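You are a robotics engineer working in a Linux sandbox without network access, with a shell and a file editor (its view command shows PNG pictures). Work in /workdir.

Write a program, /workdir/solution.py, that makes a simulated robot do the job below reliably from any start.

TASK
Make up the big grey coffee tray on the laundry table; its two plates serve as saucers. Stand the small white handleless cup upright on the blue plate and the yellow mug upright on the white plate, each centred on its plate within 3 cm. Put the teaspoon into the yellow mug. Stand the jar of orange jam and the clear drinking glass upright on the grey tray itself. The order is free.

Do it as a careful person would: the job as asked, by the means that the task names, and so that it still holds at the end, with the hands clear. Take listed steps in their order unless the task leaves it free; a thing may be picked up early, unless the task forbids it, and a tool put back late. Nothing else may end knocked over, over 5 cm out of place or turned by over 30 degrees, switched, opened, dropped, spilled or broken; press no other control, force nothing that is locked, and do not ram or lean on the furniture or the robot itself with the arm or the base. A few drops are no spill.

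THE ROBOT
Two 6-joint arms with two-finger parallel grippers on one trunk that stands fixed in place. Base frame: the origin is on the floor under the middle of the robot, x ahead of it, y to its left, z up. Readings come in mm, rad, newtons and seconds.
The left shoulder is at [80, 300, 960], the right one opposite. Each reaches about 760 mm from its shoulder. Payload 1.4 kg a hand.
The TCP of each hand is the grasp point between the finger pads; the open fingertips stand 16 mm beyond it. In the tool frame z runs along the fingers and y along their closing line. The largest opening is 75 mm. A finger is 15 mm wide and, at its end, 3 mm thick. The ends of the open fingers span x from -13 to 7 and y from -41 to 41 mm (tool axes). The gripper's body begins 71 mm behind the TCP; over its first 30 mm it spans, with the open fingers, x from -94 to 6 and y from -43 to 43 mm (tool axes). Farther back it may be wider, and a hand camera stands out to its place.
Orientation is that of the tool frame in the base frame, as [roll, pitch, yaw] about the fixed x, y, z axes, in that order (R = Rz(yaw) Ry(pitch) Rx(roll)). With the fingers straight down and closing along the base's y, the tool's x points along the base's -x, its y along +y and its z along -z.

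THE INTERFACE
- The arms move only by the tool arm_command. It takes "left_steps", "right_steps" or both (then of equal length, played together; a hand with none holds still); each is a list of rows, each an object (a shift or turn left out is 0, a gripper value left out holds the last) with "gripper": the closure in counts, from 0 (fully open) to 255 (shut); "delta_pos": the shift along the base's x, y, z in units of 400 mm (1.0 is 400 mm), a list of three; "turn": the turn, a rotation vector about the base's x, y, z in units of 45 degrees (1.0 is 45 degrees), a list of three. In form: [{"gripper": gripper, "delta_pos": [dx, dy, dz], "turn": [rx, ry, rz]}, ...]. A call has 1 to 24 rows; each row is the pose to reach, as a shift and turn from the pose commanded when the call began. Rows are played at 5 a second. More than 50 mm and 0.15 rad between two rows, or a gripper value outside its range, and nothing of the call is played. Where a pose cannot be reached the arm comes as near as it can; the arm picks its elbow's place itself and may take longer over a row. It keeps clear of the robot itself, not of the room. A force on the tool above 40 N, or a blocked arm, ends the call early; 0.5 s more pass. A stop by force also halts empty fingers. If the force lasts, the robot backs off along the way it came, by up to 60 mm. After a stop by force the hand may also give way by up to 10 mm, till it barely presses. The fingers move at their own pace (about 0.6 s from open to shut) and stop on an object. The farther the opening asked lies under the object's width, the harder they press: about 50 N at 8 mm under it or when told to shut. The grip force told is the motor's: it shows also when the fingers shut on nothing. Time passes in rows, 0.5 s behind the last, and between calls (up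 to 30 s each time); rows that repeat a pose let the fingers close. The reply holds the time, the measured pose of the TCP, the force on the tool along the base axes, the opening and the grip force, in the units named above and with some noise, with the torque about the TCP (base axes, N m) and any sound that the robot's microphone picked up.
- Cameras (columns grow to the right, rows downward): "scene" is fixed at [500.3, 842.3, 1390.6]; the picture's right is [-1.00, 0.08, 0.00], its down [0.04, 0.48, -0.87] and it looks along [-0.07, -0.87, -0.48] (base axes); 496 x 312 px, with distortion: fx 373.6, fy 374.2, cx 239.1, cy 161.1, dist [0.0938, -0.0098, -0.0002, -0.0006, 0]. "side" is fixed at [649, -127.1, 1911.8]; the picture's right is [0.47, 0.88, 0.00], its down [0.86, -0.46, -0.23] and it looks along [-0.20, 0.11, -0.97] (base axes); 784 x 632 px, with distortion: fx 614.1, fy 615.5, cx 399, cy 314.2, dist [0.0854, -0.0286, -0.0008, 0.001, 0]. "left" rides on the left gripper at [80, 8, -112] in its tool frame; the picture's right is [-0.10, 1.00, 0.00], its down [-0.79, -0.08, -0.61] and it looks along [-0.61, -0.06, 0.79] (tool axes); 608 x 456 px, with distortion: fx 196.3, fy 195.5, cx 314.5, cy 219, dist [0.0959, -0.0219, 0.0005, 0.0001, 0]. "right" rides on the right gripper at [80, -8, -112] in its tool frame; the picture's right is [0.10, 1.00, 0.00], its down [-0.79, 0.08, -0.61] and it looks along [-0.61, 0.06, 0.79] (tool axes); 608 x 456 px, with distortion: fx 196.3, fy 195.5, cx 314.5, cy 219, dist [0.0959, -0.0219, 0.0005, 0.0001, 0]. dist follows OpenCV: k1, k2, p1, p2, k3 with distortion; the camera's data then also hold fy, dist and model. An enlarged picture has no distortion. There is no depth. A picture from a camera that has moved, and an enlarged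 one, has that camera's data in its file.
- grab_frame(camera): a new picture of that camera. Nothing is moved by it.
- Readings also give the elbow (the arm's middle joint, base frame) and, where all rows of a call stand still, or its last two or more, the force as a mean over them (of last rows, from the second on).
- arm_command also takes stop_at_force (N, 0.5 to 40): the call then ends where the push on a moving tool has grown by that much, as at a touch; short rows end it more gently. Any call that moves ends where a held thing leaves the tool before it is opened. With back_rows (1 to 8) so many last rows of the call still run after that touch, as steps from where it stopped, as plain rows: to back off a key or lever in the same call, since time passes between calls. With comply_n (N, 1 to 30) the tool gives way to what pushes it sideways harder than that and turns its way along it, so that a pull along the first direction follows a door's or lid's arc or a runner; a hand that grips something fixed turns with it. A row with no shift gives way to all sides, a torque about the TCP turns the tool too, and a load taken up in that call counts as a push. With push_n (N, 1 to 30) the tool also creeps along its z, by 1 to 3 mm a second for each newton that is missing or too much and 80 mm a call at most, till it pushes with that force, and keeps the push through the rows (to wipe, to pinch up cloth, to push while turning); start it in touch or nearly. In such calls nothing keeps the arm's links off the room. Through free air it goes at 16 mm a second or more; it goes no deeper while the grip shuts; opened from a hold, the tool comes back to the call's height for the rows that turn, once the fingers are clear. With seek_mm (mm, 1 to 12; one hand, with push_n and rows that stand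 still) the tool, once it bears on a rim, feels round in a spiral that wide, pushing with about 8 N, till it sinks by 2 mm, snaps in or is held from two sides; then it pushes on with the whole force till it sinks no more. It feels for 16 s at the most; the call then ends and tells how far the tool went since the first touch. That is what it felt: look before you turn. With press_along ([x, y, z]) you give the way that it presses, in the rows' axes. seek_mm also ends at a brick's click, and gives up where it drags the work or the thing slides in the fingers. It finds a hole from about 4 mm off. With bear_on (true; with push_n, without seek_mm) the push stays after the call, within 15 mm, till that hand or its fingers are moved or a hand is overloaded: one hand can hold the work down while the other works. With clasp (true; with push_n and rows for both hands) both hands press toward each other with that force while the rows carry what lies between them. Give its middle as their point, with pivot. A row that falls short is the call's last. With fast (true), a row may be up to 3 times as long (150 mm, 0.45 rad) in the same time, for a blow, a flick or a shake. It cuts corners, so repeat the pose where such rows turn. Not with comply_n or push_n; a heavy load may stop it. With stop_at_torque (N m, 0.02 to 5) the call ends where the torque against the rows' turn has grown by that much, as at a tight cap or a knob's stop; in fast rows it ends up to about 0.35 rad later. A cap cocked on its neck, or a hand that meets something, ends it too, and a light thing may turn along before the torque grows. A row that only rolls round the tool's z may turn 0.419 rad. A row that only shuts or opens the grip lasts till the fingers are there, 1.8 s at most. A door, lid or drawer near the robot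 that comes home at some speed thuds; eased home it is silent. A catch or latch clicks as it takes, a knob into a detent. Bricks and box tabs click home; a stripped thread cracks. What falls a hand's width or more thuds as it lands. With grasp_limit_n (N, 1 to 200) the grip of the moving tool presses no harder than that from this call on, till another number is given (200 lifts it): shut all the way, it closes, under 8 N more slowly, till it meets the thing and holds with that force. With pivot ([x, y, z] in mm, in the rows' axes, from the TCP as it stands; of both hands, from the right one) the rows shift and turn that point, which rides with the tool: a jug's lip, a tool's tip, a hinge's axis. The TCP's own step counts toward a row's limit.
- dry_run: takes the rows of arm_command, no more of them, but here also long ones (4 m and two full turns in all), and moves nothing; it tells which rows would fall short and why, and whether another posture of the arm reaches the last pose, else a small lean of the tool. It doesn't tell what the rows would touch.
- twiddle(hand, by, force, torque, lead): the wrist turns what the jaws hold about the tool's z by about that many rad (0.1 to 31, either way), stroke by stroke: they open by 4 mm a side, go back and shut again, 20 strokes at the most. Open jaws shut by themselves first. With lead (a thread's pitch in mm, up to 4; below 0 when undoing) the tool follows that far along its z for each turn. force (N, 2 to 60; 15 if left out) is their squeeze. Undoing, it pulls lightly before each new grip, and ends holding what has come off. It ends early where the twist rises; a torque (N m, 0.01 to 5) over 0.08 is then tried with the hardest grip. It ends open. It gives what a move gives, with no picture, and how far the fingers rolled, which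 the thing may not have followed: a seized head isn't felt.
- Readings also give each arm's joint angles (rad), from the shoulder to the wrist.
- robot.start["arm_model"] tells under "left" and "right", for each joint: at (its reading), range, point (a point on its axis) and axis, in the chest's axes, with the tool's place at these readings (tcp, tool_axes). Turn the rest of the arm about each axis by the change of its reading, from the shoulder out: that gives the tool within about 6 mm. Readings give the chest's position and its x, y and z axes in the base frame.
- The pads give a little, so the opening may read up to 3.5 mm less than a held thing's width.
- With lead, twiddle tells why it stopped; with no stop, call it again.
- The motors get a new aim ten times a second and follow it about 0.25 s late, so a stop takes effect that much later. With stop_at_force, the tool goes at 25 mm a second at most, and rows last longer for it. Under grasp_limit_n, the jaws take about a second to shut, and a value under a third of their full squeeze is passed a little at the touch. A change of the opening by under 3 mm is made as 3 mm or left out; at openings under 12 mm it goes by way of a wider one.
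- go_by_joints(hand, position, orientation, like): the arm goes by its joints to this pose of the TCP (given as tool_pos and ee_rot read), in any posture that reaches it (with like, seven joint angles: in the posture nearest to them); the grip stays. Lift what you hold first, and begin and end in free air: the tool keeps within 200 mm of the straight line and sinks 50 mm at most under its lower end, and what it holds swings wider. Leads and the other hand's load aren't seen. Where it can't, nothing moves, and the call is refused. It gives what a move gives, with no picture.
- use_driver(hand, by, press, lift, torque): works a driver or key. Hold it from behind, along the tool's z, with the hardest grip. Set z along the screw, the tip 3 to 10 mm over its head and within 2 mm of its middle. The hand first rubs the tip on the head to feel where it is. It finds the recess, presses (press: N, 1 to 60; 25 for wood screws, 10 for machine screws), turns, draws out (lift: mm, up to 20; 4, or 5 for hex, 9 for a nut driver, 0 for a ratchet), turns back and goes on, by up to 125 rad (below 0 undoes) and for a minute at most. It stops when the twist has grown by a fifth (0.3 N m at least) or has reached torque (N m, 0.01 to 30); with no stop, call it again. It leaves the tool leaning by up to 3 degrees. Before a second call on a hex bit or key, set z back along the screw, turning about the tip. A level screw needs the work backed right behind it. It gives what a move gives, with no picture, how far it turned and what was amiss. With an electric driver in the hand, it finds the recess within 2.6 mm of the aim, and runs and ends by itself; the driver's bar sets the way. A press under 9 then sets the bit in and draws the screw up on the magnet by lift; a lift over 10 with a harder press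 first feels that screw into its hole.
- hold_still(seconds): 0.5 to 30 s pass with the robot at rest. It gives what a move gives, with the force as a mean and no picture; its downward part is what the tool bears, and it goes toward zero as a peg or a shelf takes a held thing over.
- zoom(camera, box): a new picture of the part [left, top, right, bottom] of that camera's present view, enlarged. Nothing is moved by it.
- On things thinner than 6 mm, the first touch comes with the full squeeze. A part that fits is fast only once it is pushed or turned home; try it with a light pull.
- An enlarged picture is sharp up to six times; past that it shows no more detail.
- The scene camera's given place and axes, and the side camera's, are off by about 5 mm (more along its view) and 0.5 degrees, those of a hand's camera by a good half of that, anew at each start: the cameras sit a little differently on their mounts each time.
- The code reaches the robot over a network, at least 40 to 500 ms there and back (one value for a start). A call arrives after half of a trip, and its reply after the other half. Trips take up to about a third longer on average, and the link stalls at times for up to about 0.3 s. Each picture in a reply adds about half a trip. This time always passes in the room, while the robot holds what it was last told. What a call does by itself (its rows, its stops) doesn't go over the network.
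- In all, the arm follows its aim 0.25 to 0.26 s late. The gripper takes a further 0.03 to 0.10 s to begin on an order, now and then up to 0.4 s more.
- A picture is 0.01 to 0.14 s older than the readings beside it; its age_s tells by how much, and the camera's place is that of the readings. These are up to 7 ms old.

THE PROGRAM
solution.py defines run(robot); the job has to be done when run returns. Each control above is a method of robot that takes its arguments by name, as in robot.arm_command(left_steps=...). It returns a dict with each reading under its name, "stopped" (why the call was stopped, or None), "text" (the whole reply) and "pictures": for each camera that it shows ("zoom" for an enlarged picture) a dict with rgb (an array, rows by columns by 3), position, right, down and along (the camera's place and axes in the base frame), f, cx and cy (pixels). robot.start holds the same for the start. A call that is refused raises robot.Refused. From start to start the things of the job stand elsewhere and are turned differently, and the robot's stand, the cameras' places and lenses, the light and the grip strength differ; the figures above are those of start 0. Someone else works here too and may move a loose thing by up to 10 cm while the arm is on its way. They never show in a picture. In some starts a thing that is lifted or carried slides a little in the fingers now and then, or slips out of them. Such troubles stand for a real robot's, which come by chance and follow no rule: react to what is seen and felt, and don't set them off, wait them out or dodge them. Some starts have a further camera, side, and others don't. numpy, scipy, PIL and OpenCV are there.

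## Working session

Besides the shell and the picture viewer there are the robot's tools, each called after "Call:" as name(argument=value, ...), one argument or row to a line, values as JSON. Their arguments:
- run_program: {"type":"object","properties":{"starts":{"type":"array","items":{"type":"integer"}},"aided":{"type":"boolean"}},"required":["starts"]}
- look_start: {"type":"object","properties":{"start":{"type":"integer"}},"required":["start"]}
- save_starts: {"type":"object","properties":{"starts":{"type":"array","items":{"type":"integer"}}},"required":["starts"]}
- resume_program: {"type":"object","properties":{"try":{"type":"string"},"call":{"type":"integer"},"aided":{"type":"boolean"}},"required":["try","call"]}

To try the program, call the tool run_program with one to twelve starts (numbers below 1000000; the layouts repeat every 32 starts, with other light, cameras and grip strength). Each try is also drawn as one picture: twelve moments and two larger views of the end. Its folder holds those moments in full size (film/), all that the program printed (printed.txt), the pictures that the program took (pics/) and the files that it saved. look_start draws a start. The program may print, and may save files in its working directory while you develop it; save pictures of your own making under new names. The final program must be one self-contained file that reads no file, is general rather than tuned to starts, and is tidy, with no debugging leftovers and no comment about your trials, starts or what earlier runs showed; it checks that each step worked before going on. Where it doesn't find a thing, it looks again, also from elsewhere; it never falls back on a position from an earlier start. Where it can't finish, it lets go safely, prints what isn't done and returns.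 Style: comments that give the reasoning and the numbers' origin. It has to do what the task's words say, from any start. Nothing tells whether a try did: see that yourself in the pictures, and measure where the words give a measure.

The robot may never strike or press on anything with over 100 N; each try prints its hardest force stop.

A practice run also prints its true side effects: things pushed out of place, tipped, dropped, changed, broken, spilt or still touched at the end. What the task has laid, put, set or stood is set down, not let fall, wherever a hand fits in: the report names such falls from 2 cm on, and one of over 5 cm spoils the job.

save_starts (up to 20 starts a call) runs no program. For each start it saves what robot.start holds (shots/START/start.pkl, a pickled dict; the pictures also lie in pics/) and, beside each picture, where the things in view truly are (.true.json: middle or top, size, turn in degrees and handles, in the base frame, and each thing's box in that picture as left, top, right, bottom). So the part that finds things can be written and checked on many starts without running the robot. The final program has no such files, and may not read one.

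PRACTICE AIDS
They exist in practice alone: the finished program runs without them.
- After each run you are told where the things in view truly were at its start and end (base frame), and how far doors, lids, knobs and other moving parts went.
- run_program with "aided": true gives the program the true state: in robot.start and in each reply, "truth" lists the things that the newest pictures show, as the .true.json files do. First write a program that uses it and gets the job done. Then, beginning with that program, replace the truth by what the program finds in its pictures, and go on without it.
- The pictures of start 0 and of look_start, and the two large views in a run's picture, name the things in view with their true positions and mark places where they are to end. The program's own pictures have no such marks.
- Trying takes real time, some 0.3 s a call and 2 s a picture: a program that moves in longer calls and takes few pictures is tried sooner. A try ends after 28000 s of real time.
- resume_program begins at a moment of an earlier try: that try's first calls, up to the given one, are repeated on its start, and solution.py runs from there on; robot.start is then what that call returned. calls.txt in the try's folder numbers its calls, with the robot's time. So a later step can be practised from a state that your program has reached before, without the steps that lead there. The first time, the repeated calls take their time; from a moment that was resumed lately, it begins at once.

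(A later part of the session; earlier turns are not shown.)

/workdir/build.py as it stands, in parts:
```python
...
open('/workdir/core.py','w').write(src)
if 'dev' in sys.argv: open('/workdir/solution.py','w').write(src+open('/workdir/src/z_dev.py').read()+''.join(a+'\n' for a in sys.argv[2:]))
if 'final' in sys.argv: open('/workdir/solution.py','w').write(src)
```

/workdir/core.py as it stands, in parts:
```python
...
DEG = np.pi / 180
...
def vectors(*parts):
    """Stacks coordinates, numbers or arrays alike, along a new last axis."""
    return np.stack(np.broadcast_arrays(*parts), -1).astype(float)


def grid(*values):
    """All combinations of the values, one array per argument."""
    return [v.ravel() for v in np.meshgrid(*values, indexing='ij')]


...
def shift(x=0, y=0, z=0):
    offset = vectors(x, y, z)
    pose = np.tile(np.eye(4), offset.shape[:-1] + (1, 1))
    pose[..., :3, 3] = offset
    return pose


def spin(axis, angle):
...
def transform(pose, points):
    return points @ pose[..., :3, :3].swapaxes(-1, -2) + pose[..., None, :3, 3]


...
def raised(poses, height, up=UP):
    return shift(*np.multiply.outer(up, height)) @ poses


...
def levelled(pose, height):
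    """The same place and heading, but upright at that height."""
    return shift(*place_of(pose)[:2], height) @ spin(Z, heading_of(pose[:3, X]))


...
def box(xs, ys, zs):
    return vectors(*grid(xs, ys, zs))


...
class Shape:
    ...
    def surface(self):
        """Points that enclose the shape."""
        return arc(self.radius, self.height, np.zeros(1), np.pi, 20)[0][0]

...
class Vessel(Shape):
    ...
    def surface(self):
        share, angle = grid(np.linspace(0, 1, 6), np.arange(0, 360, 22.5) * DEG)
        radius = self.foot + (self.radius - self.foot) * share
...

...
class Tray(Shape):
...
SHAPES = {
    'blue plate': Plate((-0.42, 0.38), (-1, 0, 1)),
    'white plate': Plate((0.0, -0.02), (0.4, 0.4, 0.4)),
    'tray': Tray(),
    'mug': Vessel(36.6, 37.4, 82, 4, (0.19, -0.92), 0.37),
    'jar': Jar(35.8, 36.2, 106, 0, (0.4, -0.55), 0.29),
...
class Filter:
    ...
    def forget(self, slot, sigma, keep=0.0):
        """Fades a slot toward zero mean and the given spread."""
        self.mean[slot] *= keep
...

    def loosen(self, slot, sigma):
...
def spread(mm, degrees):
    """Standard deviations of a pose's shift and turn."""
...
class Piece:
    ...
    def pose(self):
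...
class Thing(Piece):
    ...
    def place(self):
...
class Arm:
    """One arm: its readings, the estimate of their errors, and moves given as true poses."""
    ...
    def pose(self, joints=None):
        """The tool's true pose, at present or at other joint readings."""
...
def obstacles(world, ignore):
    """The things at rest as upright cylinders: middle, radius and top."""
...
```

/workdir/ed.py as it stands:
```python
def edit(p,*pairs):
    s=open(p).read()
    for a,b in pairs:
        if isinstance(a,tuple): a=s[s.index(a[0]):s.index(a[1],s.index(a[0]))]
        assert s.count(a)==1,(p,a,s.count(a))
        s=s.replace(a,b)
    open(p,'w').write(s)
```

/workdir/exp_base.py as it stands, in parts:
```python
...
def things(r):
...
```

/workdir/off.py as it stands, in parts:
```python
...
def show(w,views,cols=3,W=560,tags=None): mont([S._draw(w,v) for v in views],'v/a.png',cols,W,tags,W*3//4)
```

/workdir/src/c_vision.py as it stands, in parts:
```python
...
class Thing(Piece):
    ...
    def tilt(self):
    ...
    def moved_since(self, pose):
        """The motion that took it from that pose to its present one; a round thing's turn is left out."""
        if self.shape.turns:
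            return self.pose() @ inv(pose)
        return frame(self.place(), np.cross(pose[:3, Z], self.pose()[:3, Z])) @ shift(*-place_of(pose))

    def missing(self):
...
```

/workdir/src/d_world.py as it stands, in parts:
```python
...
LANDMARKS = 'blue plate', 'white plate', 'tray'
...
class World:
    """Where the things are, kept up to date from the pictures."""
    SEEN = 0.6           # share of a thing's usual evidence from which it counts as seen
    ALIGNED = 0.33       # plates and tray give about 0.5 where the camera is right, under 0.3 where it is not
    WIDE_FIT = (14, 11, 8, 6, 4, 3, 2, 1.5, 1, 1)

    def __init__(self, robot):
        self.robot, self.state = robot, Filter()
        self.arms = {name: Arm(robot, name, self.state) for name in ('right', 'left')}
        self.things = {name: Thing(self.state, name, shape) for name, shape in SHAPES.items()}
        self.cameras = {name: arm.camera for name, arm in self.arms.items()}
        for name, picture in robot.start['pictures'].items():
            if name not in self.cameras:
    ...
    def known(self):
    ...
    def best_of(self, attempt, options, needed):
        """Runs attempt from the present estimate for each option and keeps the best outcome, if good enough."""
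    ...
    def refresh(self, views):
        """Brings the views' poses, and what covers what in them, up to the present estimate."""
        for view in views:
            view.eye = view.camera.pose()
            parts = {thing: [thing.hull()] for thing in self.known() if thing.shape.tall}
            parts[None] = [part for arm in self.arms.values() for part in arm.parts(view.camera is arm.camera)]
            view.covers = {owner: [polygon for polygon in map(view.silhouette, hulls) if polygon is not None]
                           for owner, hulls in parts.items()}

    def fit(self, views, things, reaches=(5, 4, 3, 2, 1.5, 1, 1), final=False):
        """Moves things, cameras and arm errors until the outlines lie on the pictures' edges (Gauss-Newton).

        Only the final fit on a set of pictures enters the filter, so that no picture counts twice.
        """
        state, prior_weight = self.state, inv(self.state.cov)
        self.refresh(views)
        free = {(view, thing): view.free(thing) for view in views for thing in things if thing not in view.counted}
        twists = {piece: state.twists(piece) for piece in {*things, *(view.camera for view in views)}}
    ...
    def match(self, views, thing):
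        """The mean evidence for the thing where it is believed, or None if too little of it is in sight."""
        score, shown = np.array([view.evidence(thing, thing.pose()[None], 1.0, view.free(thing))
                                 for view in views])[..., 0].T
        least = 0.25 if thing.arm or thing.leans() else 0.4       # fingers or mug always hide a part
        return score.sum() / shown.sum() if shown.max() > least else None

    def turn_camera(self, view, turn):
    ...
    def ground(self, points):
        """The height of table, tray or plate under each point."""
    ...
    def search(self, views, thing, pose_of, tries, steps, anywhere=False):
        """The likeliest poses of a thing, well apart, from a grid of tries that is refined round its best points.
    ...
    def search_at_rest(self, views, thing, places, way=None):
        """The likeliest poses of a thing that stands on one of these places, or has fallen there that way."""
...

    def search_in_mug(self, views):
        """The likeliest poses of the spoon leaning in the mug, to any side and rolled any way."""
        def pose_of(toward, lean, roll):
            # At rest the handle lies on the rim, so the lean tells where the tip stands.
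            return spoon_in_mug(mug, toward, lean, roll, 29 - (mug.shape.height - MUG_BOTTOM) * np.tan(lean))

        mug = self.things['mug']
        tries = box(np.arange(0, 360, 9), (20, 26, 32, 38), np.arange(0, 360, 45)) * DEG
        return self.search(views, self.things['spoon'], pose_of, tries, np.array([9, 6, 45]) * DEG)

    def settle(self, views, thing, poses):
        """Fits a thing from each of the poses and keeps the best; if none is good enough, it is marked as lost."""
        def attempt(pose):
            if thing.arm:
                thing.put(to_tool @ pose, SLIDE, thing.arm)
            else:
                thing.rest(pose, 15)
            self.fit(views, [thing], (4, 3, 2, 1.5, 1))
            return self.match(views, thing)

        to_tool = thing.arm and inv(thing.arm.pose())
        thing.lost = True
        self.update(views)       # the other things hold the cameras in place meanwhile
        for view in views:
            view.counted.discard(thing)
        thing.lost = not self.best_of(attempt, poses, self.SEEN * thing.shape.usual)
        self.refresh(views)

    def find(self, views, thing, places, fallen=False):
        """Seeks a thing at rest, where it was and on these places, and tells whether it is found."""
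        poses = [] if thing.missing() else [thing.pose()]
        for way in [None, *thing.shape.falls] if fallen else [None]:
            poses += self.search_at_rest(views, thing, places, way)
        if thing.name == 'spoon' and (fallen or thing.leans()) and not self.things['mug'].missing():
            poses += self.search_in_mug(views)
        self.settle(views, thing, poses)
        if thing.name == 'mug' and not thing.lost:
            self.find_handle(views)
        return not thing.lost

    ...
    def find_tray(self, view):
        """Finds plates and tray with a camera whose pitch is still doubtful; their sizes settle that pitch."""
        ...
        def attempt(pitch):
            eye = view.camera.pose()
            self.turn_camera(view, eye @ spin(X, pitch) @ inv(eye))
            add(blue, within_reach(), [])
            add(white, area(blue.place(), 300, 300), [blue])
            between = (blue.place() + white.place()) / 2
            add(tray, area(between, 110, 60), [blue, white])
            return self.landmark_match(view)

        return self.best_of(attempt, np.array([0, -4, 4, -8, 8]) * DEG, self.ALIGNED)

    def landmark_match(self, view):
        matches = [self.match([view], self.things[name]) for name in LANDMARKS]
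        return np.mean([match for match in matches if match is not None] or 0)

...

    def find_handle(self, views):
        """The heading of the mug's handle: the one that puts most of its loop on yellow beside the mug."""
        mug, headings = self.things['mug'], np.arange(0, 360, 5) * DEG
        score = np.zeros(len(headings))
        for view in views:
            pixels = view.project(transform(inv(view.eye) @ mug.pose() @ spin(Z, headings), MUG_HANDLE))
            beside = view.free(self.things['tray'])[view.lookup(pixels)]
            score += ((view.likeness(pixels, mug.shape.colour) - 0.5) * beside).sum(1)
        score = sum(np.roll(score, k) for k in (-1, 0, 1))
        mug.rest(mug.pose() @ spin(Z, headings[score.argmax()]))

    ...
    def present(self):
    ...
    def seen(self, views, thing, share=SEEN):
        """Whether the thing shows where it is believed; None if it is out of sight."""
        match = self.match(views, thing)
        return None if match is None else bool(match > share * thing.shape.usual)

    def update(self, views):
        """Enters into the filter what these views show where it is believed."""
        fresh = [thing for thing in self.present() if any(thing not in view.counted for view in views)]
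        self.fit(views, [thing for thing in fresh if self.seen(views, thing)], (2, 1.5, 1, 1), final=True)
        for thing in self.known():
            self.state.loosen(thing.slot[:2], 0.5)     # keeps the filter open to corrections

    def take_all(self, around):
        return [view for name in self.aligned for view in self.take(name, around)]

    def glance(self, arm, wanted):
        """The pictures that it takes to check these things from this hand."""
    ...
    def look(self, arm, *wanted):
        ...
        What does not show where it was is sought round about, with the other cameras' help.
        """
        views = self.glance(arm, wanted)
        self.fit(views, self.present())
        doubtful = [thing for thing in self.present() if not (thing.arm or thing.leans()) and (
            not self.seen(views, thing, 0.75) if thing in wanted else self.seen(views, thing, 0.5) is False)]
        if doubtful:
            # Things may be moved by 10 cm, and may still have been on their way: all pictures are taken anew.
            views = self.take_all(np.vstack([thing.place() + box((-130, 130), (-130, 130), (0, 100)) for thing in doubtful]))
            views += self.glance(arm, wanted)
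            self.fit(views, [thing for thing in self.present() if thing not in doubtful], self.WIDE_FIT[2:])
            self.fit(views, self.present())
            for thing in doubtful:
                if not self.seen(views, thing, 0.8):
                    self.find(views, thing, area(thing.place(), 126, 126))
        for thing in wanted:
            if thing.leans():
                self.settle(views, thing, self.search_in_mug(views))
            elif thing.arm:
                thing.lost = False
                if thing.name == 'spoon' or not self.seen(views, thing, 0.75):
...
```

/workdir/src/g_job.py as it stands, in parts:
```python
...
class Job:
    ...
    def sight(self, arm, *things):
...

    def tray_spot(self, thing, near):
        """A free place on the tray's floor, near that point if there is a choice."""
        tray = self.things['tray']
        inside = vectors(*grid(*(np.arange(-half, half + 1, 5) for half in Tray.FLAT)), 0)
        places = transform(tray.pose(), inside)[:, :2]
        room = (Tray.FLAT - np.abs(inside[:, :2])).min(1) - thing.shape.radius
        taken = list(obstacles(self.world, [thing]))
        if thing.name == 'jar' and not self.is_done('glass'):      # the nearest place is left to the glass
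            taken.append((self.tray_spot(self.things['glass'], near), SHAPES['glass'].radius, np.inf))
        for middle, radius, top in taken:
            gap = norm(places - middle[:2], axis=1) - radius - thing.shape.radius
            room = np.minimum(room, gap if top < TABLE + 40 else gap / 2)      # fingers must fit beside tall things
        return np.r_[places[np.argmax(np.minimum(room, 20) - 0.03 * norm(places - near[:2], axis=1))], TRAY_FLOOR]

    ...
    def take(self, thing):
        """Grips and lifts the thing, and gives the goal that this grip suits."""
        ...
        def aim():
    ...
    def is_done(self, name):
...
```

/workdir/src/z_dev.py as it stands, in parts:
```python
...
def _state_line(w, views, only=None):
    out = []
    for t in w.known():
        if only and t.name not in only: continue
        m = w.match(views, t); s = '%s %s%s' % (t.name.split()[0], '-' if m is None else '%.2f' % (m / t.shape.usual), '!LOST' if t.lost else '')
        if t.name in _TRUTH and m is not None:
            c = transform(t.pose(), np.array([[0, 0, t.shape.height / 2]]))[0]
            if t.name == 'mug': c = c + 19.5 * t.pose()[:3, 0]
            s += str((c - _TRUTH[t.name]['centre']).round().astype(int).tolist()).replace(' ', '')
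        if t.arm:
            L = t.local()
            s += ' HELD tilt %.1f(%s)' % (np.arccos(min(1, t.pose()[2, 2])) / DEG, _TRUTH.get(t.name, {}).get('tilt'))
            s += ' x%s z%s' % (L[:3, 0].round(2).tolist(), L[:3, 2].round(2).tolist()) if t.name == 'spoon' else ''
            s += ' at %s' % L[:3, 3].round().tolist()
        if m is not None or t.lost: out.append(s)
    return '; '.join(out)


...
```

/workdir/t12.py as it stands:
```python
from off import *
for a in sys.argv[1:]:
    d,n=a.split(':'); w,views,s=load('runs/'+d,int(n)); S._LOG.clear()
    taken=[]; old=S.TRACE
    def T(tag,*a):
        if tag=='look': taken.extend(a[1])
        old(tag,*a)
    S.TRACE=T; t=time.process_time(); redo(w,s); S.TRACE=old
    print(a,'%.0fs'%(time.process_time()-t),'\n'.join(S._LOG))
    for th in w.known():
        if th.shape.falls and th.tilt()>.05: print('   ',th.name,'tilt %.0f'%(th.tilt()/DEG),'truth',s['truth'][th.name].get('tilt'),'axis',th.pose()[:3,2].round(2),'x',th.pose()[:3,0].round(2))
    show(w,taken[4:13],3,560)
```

```bash
cd /workdir && F='s/(blue|white|cup|glass|jar|mug) [-0-9.]+(!LOST)?(\[[-0-9,]*\])?;? ?//g'; grep -v "^best_of" runs/019_start67/trace.txt | awk '/look#19/{f=1} f{print} /look#21/{exit}' | cut -c1-200; echo; grep -v "^best_of" runs/019_start71/trace.txt | awk '/look#55/{f=1} f{print} /look#61/{exit}' | cut -c1-220
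```

```text
look#19 left n=6: white 1.07; mug 0.88[-1,-1,0]; jar 0.93[-1,-2,2]; glass 0.71[-1,-2,0]; spoon 0.64[0,-2,-2]
  c141 t241 l rows6 [-3.5, 1.6, -31.7] pos[467.3, 112.4, 891.0] F[4.3, -1.1, 1.1] w43.8 g0  
  c142 t242 l rows3 [1.1, 0.1, -4.2] pos[467.1, 113.3, 891.2] F[3.0, -1.7, 1.4] w43.8 g0  
  c143 t244 l rows3 [1.3, -0.8, -4.4] pos[467.1, 113.0, 890.8] F[-1.2, 0.1, 2.8] w43.8 g0  
  c144 t245 l rows3 [1.3, -0.5, -4.0] pos[467.2, 113.1, 890.5] F[-1.7, -1.2, 5.4] w43.8 g0  
  c145 t247 l rows2 [1.2, -0.6, -3.7] pos[467.3, 113.1, 890.3] F[-2.3, 1.3, 6.2] w43.8 g0  
  c146 t248 l rows2 [1.1, -0.6, -3.5] pos[466.9, 112.3, 889.7] F[-5.7, 3.1, 7.8] w43.8 g1  
  c147 t249 l rows2 [1.5, 0.2, -2.9] pos[467.9, 113.3, 889.4] F[-5.9, 2.2, 7.8] w43.8 g0  
  c148 t251 l rows4 [0.4, -0.8, -5.4] pos[467.8, 112.8, 889.2] F[-2.7, 1.2, 11.4] w43.8 g1  
  c149 t252 l rows3 [0.5, -0.3, -5.1] pos[467.9, 112.4, 888.8] F[-3.6, 1.4, 14.4] w44.2 g1  
  c150 t254 l rows4 [0.4, 0.1, -5.6] pos[467.8, 112.2, 888.7] F[-2.3, 0.6, 18.0] w44.2 g1  
  c151 t255 l rows3 [0.5, 0.4, -4.9] pos[468.4, 112.9, 888.1] F[-8.1, 3.8, 17.0] w44.2 g1  
touch 5.53
look#20 left n=2: mug 0.74[-2,1,0]; jar 0.87[-1,-2,2]; spoon 0.78[-1,-1,-2]
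miss [1.36 0.1  6.97]
  c154 t258 l rows1 G255 pos[479.6, 107.8, 883.1] F[-4.3, 1.7, 12.3] w0.0 g39  
width spoon 0.0
TROUBLE the fingers do not hold the spoon
  c155 t260 l rows1 G105 pos[494.5, 100.3, 894.2] F[0.5, -0.7, 0.6] w44.2 g0  
  c156 t262 l rows7 [-0.2, 0.0, 44.9] pos[475.3, 108.6, 896.8] F[-2.7, 2.0, -0.7] w44.2 g0  
  c157 t265 l rows7 [18.7, -8.2, 42.6] pos[493.1, 101.9, 929.5] F[2.2, -1.8, -0.6] w44.2 g0  
  c158 t266 l rows3 [0.8, -1.4, 10.0] pos[494.5, 99.5, 941.0] F[2.5, -0.7, -0.5] w44.2 g0  
  c159 t269 l rows12 [-233.7, 179.5, 215.4] pos[264.0, 277.1, 1164.8] F[1.1, -1.0, 0.1] w44.2 g0  
look#21 None n=14: blue 1.04; white 1.18; tray 0.86; mug 0.92[-1,1,0]; jar 1.08[-1,-2,2]; cup 0.69[0,-2,1]; glass 1.13[-1,-1,0]; spoon 1.01[-2,-1,0]

look#55 left n=2: white 1.29; mug 1.04[5,0,0]; jar 0.90[5,-1,2]; glass 1.35[3,-2,1]
  c400 t607 l rows5 [-0.7, -0.6, -111.1] pos[380.3, -9.2, 894.4] F[-1.8, 3.4, -0.2] w44.2 g0  
look#56 left n=2: white 1.13; mug 1.37[5,0,0]; jar 1.18[5,-2,2]; glass 1.42[3,-2,0]
  c403 t609 l rows5 [-0.3, 32.7, -4.2] pos[377.1, 21.5, 881.3] F[1.8, -8.3, 0.4] w44.2 g0  
  c404 t611 l rows4 [4.2, 12.1, 8.5] pos[382.3, 33.7, 889.7] F[3.7, -6.2, -0.7] w44.2 g0  
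  c405 t612 l rows3 [-0.7, 3.9, -0.1] pos[381.6, 37.1, 890.0] F[3.0, -7.4, -0.6] w44.2 g0  
look#57 left n=2: white 1.22; mug 1.20[5,1,0]; jar 1.12[5,-2,2]; cup 0.95[5,-1,0]; glass 1.15[4,-2,0]
miss [1.93 0.14 1.2 ]
  c408 t619 l rows1 G255 pos[380.1, 38.4, 888.9] F[-2.1, 0.0, -2.4] w15.6 g53  
width glass 15.6
  c409 t620 l rows5 [-0.3, 0.2, 25.1] pos[380.0, 37.9, 895.5] F[-2.4, 3.4, -9.3] w15.5 g53  
  c410 t622 l rows4 [-0.2, 0.6, 18.5] pos[379.5, 35.8, 905.2] F[-1.3, 2.4, -10.8] w15.4 g53  
  c411 t623 l rows3 [0.4, 2.6, 8.8] pos[379.4, 35.6, 908.1] F[0.3, 1.5, -11.5] w15.4 g53  
look#58 left n=6: blue 0.36; white 0.31; tray 0.43; mug 0.08[2,3,-5]; jar 0.21!LOST[2,0,-12]; cup -0.01!LOST[2,0,-6]; glass 1.03[3,-2,1] HELD tilt 85.5(86) at [89.0, 37.0, 51.0]
put [465.29  93.71 864.  ] 1.0
  c420 t635 l rows24 [52.9, 19.5, 104.9] pos[431.3, 62.7, 1036.0] F[3.4, -3.5, 0.3] w4.2 g53  
  c421 t636 l rows1 [-0.2, 1.3, 3.6] pos[430.5, 63.9, 1037.9] F[0.9, -1.9, -2.5] w4.2 g53  
look#59 left n=6: blue 0.00; white 0.02; tray 0.84; mug -0.08[-23,-3,0]; jar -0.05!LOST[-18,3,2]; cup 0.05!LOST[-34,-4,0]; glass 1.00[4,-1,1] HELD tilt 5.0(5) at [86.0, 34.0, 66.0]; spoon 0.84[148,270,-20]
  c430 t647 l rows6 [19.0, -7.4, -31.4] pos[447.2, 58.5, 1012.4] F[-4.6, 1.7, -0.8] w4.2 g53  
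  c431 t649 l rows4 [2.3, -2.1, -16.0] pos[449.9, 56.4, 997.5] F[-0.6, -0.2, 0.0] w4.2 g53  
  c432 t650 l rows3 [-0.4, -0.0, -5.1] pos[449.7, 56.0, 993.0] F[0.9, -0.1, -0.8] w4.2 g53  
  c433 t652 l rows3 [-0.2, 0.4, -4.7] pos[450.0, 56.8, 990.5] F[-0.1, 0.2, 0.0] w4.2 g53  
  c434 t653 l rows3 [-0.5, -0.5, -5.1] pos[452.3, 55.5, 989.4] F[0.4, -0.8, 0.8] w4.2 g53  
  c435 t654 l rows4 [-2.8, 0.8, -5.4] pos[452.2, 55.3, 989.3] F[1.1, 0.2, 2.4] w4.2 g53  
touch 1.02
look#60 left n=6: blue -0.02; white 0.94; tray 0.82; mug -0.08[-23,-3,0]; jar 0.20!LOST[-18,3,2]; cup 0.20!LOST[-34,-4,0]; glass 1.07[4,-1,1] HELD tilt 1.1(2) at [87.0, 34.0, 67.0]; spoon 0.91[148,269,-20]
stands [ 6.61 -0.92  1.36]
  c444 t660 l rows1 G153 pos[452.8, 54.8, 990.3] F[0.4, -1.2, 0.9] w30.2 g0  
  c445 t662 l rows7 [0.7, 0.6, 45.1] pos[454.7, 54.5, 1025.1] F[-0.2, -0.6, -2.5] w30.2 g0  
  c446 t664 l rows3 [-1.1, 1.0, 10.5] pos[453.4, 55.2, 1036.4] F[3.9, -2.0, -1.0] w30.2 g0  
look#61 left n=6: blue -0.01; white 0.96; tray 0.82; mug 0.87[6,0,0]; jar -0.05!LOST[-18,3,2]; cup 0.08!LOST[-34,-4,0]; glass 0.94[4,-1,0]; spoon 0.73[148,269,-20]
```

```bash
cd /workdir && python3 - <<'EOF'
from ed import edit
edit('src/d_world.py',
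 ("""    ALIGNED = 0.33       # plates and tray give about 0.5 where the camera is right, under 0.3 where it is not
""","""    ALIGNED = 0.68       # the things' mean share is about 1 where a camera is right, under 0.6 where it is not
"""),
 ("""            for view in views:
                view.counted.update(things)
        self.refresh(views)
""","""            for view in views:
                view.counted.update(things)
            self.stay_open()
        self.refresh(views)

    def stay_open(self):
        \"\"\"Pictures from one place share their errors; a little doubt after each keeps them from adding up.\"\"\"
        for thing in self.known():
            self.state.loosen(thing.slot[:2], 0.5)
        for camera in self.cameras.values():
            if camera.arm:
                self.state.forget(camera.arm.left_over, Arm.LEFT_OVER, 0.95)
            else:
                self.state.loosen(camera.slot, spread(0.2, 0.02))
"""),
 ('''        """The mean evidence for the thing where it is believed, or None if too little of it is in sight."""''',
  '''        """The share of its usual evidence that a thing gives where it is believed; None if out of sight."""'''),
 ("""        return score.sum() / shown.sum() if shown.max() > least else None
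""","""        return score.sum() / shown.sum() / thing.shape.usual if shown.max() > least else None

    def agreement(self, views, things):
        \"\"\"The mean match of those of the things that are in sight.\"\"\"
        matches = [self.match(views, thing) for thing in things]
        return np.mean([match for match in matches if match is not None] or 0)
"""),
 ("self.SEEN * thing.shape.usual)","self.SEEN)"),
 ("""            return self.landmark_match(view)

        return self.best_of(attempt, np.array([0, -4""","""            return self.agreement([view], [blue, white, tray])

        return self.best_of(attempt, np.array([0, -4"""),
 (("    def landmark_match(","    def find_handle("),'''    def find_camera(self, view, things):
        """Turns a camera's estimate onto things that are known, and tells whether they then show."""
        def attempt(span):
            self.aim(view, things, span)
            self.fit([view], things, self.WIDE_FIT)
            return self.agreement([view], things)

        return self.best_of(attempt, np.array([3, 6, 12]) * DEG, self.ALIGNED)

    def align(self, view):
        """Ties a camera to the plates and the tray, finding these first if need be."""
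        landmarks = [self.things[name] for name in LANDMARKS]
        aligned = self.find_tray(view) if landmarks[0].anchor is None else self.find_camera(view, landmarks)
        if aligned:
            self.fit([view], landmarks, (2, 1.5, 1), final=True)
        return aligned

    def check_camera(self, own, others):
        """If a hand's picture does not show the things that the other cameras show, it is the hand that is off."""
        sure = [thing for thing in self.present() if not thing.arm and self.seen(others, thing, 0.75)
                and self.match([own], thing) is not None]
        if sure and self.agreement([own], sure) < 0.5:
            self.state.loosen(own.camera.arm.left_over, spread(8, 2))
            self.find_camera(own, sure)

'''),
 ("        return None if match is None else bool(match > share * thing.shape.usual)","        return None if match is None else bool(match > share)"),
 ("""        for thing in self.known():
            self.state.loosen(thing.slot[:2], 0.5)     # keeps the filter open to corrections

""","""
"""),
 (("            views = self.take_all(np.vstack([thing.place() + box((-130","            for thing in doubtful:"),
"""            around = np.vstack([thing.place() + box((-130, 130), (-130, 130), (0, 100)) for thing in doubtful])
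            others, own = self.take_all(around, arm), self.glance(arm, wanted)
            views = others + own
            self.fit(views, [thing for thing in self.present() if thing not in doubtful], self.WIDE_FIT[2:])
            self.fit(views, self.present())
            self.check_camera(own[0], others)
"""),
 ("""    def take_all(self, around):
        return [view for name in self.aligned for view in self.take(name, around)]
""","""    def take_all(self, around):
        return [view for name in self.aligned for view in self.take(name, around)]
"""),
 ("self.take_all(around, arm), self.glance(arm, wanted)","self.take_all(around), self.glance(arm, wanted)"),
 ("self.check_camera(own[0], others)","self.check_camera(own[0], [view for view in others if view.camera is not arm.camera])"),
)
edit('src/z_dev.py',("'%.2f' % (m / t.shape.usual)","'%.2f' % m"))
edit('src/g_job.py',
 (("    def tray_spot(self, thing, near):","        for middle, radius, top in taken:"),'''    def tray_spot(self, thing, near, ignore=()):
        """A free place on the tray's floor, near that point if there is a choice."""
        tray = self.things['tray']
        inside = vectors(*grid(*(np.arange(-half, half + 1, 5) for half in Tray.FLAT)), 0)
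        places = transform(tray.pose(), inside)[:, :2]
        room = (Tray.FLAT - np.abs(inside[:, :2])).min(1) - thing.shape.radius
        taken = list(obstacles(self.world, [thing, *ignore]))
        if thing.name == 'jar' and not self.is_done('glass'):      # the nearest place is left to the glass
            taken.append((self.tray_spot(self.things['glass'], near, [thing]), SHAPES['glass'].radius, np.inf))
'''))
EOF
grep -n "def match" -A9 src/d_world.py; python3 t12.py 019_start69:10 019_start69:25 019_start65:43 019_start65:45 2>&1 | cut -c1-250
```

```text
132:    def match(self, views, thing):
133-        """The share of its usual evidence that a thing gives where it is believed; None if out of sight."""
134-        score, shown = np.array([view.evidence(thing, thing.pose()[None], 1.0, view.free(thing))
135-                                 for view in views])[..., 0].T
136-        least = 0.25 if thing.arm or thing.leans() else 0.4       # fingers or mug always hide a part
137-        return score.sum() / shown.sum() / thing.shape.usual if shown.max() > least else None
138-
139-    def agreement(self, views, things):
140-        """The mean match of those of the things that are in sight."""
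141-        matches = [self.match(views, thing) for thing in things]
019_start69:10 4s best_of ['0.83', '0.83', '0.83']
best_of ['1.00', '1.00', '1.00', '1.00']
look#0 left n=6: blue 0.97; white 1.09; tray 0.88; jar 1.08[5,-4,2]; cup 0.91[1,-4,0]; glass 1.25[5,-4,0]; spoon 0.89[4,-2,0]
    mug tilt 88 truth 89 axis [ 1.   -0.08  0.04] x [ 0.09  0.9  -0.42]
019_start69:25 3s best_of ['1.00', '1.00', '1.00']
best_of ['0.93', '0.93', '0.21', '0.16']
look#1 right n=5: blue 1.00; white 1.18; tray 0.96; mug 1.13[6,-5,-1]; jar 1.11[5,-4,2]; cup 0.89[1,-5,1]; glass 1.11[5,-4,0]; spoon 1.15[4,-3,0]
    mug tilt 88 truth 89 axis [ 1.   -0.08  0.04] x [ 0.09  0.9  -0.43]
019_start65:43 4s best_of ['1.05', '1.05', '1.05']
best_of ['0.97', '0.97', '0.31', '0.33']
look#2 left n=5: blue 1.10; white 1.22; tray 1.03; mug 1.07[-6,1,1]; jar 1.19[-6,0,2]; cup 1.01[-4,1,0]; glass 0.95[-7,1,0]; spoon 0.88[-16,5,-8]
    spoon tilt 66 truth 67 axis [-0.28  0.87  0.41] x [-0.55  0.21 -0.81]
019_start65:45 3s best_of ['1.11', '1.12', '1.12']
look#3 left n=5: blue 1.09; white 1.21; tray 1.04; mug 1.00[-5,3,0]; jar 1.24[-5,1,2]; cup 1.00[-4,1,0]; glass 1.04!LOST[-7,0,0]; spoon 0.70[-16,6,-8]
    spoon tilt 66 truth 67 axis [-0.27  0.87  0.41] x [-0.55  0.21 -0.81]
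```

```bash
cd /workdir && python3 - <<'EOF'
from ed import edit
edit('src/d_world.py',
 ("    def search_in_mug(self, views):",'''    def search_about(self, views, pose):
        """The likeliest poses of the spoon near this one, rocked and rolled any way, as when it lies on a rim."""
        def pose_of(ahead, aside, heading, pitch, roll):
            poses = (levelled(pose, 0) @ shift(ahead, aside) @ spin(Z, heading) @ spin(Y, pitch) @ spin(X, roll)
                     @ shift(z=-spoon.shape.height / 2))
            points = transform(poses, spoon.shape.surface())
            return raised(poses, (self.ground(points) - points[..., Z]).max(-1))

        spoon, steps = self.things['spoon'], np.array([7, 7, 6 * DEG, 7 * DEG, 45 * DEG])
        tries = vectors(*grid(*(np.arange(-count, count + 1) for count in (1, 1, 1, 4, 4)))) * steps
        return self.search(views, spoon, pose_of, tries, steps * (0, 1, 1, 1, 1), True)

    def search_in_mug(self, views):'''),
 (("        poses = [] if thing.missing() else [thing.pose()]","        if thing.name == 'mug' and not thing.lost:"),
"""        found = [] if thing.missing() else [[thing.pose()]]
        for way in [None, *thing.shape.falls] if fallen else [None]:
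            found.append(self.search_at_rest(views, thing, places, way))
        if thing.name == 'spoon' and (fallen or not thing.missing() and thing.tilt() > 3 * DEG):
            found += [self.search_about(views, poses[0]) for poses in found]
            if not self.things['mug'].missing():
                found.append(self.search_in_mug(views))
        self.settle(views, thing, sum(found, []))
"""))
edit('src/c_vision.py',
 ('''        """The motion that took it from that pose to its present one; a round thing's turn is left out."""
        if self.shape.turns:
            return self.pose() @ inv(pose)
''','''        """The motion that took it from that pose to its present one, less any roll about its own length."""
        if self.shape.turns:
            return levelled(self.pose(), self.place()[Z]) @ inv(levelled(pose, pose[Z, 3]))
'''))
EOF
cat >> t12.py <<'EOF'
EOF
sed -i 's/show(w,taken\[4:13\],3,560)/show(w,taken[4:13] if s["kind"]=="survey" else taken,3,560)/' t12.py
python3 t12.py 019_start64:17 019_start71:17 019_start71:18 019_start67:17 019_start67:18 019_start67:23 019_start67:26 019_start64:18 2>&1 | sed -E 's/(blue|white|tray|cup|glass|jar) [-0-9.]+(!LOST)?(\[[-0-9,]*\])?;? ?//g' | cut -c1-250
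```

```text
019_start64:17 37s best_of ['0.70', '0.71', '0.67', '0.85', '0.68', '0.80', '0.70', '0.68', '0.49', '0.74', '0.78', '0.68', '1.02', '0.92', '0.90', '0.74', '0.79', '0.78', '0.32', '0.24', '0.29']
look#0 None n=14: mug 1.11[-4,-1,0]; spoon 1.05[-4,-1,-1]
    spoon tilt 20 truth 17 axis [-0.31  0.16  0.94] x [-0.95 -0.04 -0.31]
019_start71:17 37s best_of ['0.79', '0.71', '0.68', '1.03', '0.89', '0.68', '0.88', '0.77', '0.74', '1.03', '0.99', '0.75', '1.14', '1.08', '0.98', '1.14', '1.11', '1.09', '0.43', '0.26', '0.17']
look#1 None n=14: mug 1.06[4,4,0]; spoon 1.14[2,1,1]
    spoon tilt 16 truth 16 axis [-0.26 -0.1   0.96] x [-0.96 -0.06 -0.26]
019_start71:18 7s best_of ['0.56', '0.41', '0.34', '0.39', '0.62', '0.70', '0.65', '0.62', '0.70', '0.35', '0.46', '0.30', '0.00']
look#2 right n=6: mug 0.95[4,3,0]; spoon 0.69[99,-53,-1]
    spoon tilt 60 truth 16 axis [ 0.13 -0.86  0.5 ] x [-0.99 -0.13  0.04]
019_start67:17 36s best_of ['0.71', '0.68', '0.60', '0.71', '0.84', '0.79', '0.90', '0.75', '0.76', '0.98', '0.96', '0.98', '0.96', '1.00', '0.95', '0.89', '0.29', '0.31', '0.25']
look#3 None n=14: mug 0.95[-1,0,0]; spoon 1.01[-1,-2,0]
    spoon tilt 159 truth 150 axis [ 0.28 -0.23 -0.93] x [-0.42 -0.9   0.09]
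019_start67:18 7s best_of ['0.69', '0.59', '0.40', '0.39', '0.77', '0.56', '0.59', '0.76', '0.59', '0.59', '0.43', '0.25', '0.25']
look#4 left n=6: mug 0.79[-1,0,0]; spoon 0.77[-1,-2,0]
    spoon tilt 159 truth 150 axis [ 0.26 -0.24 -0.94] x [-0.43 -0.9   0.11]
019_start67:23 7s best_of ['0.63', '0.32', '0.69', '0.67', '0.55', '0.67', '0.56', '0.63', '0.69', '0.60', '0.18', '0.18', '0.17']
look#5 right n=6: mug 0.84[-1,-1,0]; spoon 0.68[52,81,10]
019_start67:26 7s best_of ['0.66', '0.59', '0.48', '0.67', '0.56', '0.48', '0.55', '0.63', '0.66', '0.52', '0.42', '0.31', '0.42']
look#6 right n=6: mug 0.94[-1,-1,0]; spoon 0.68[72,81,8]
019_start64:18 7s best_of ['0.53', '0.47', '0.42', '0.43', '0.69', '0.67', '0.61', '0.59', '0.53', '0.58', '0.31', '0.26', '0.29']
look#7 right n=6: mug 1.04[-5,-1,0]; spoon 0.62[-2,0,0]
    spoon tilt 57 truth 17 axis [-0.17 -0.82  0.55] x [-0.98  0.07 -0.21]
```

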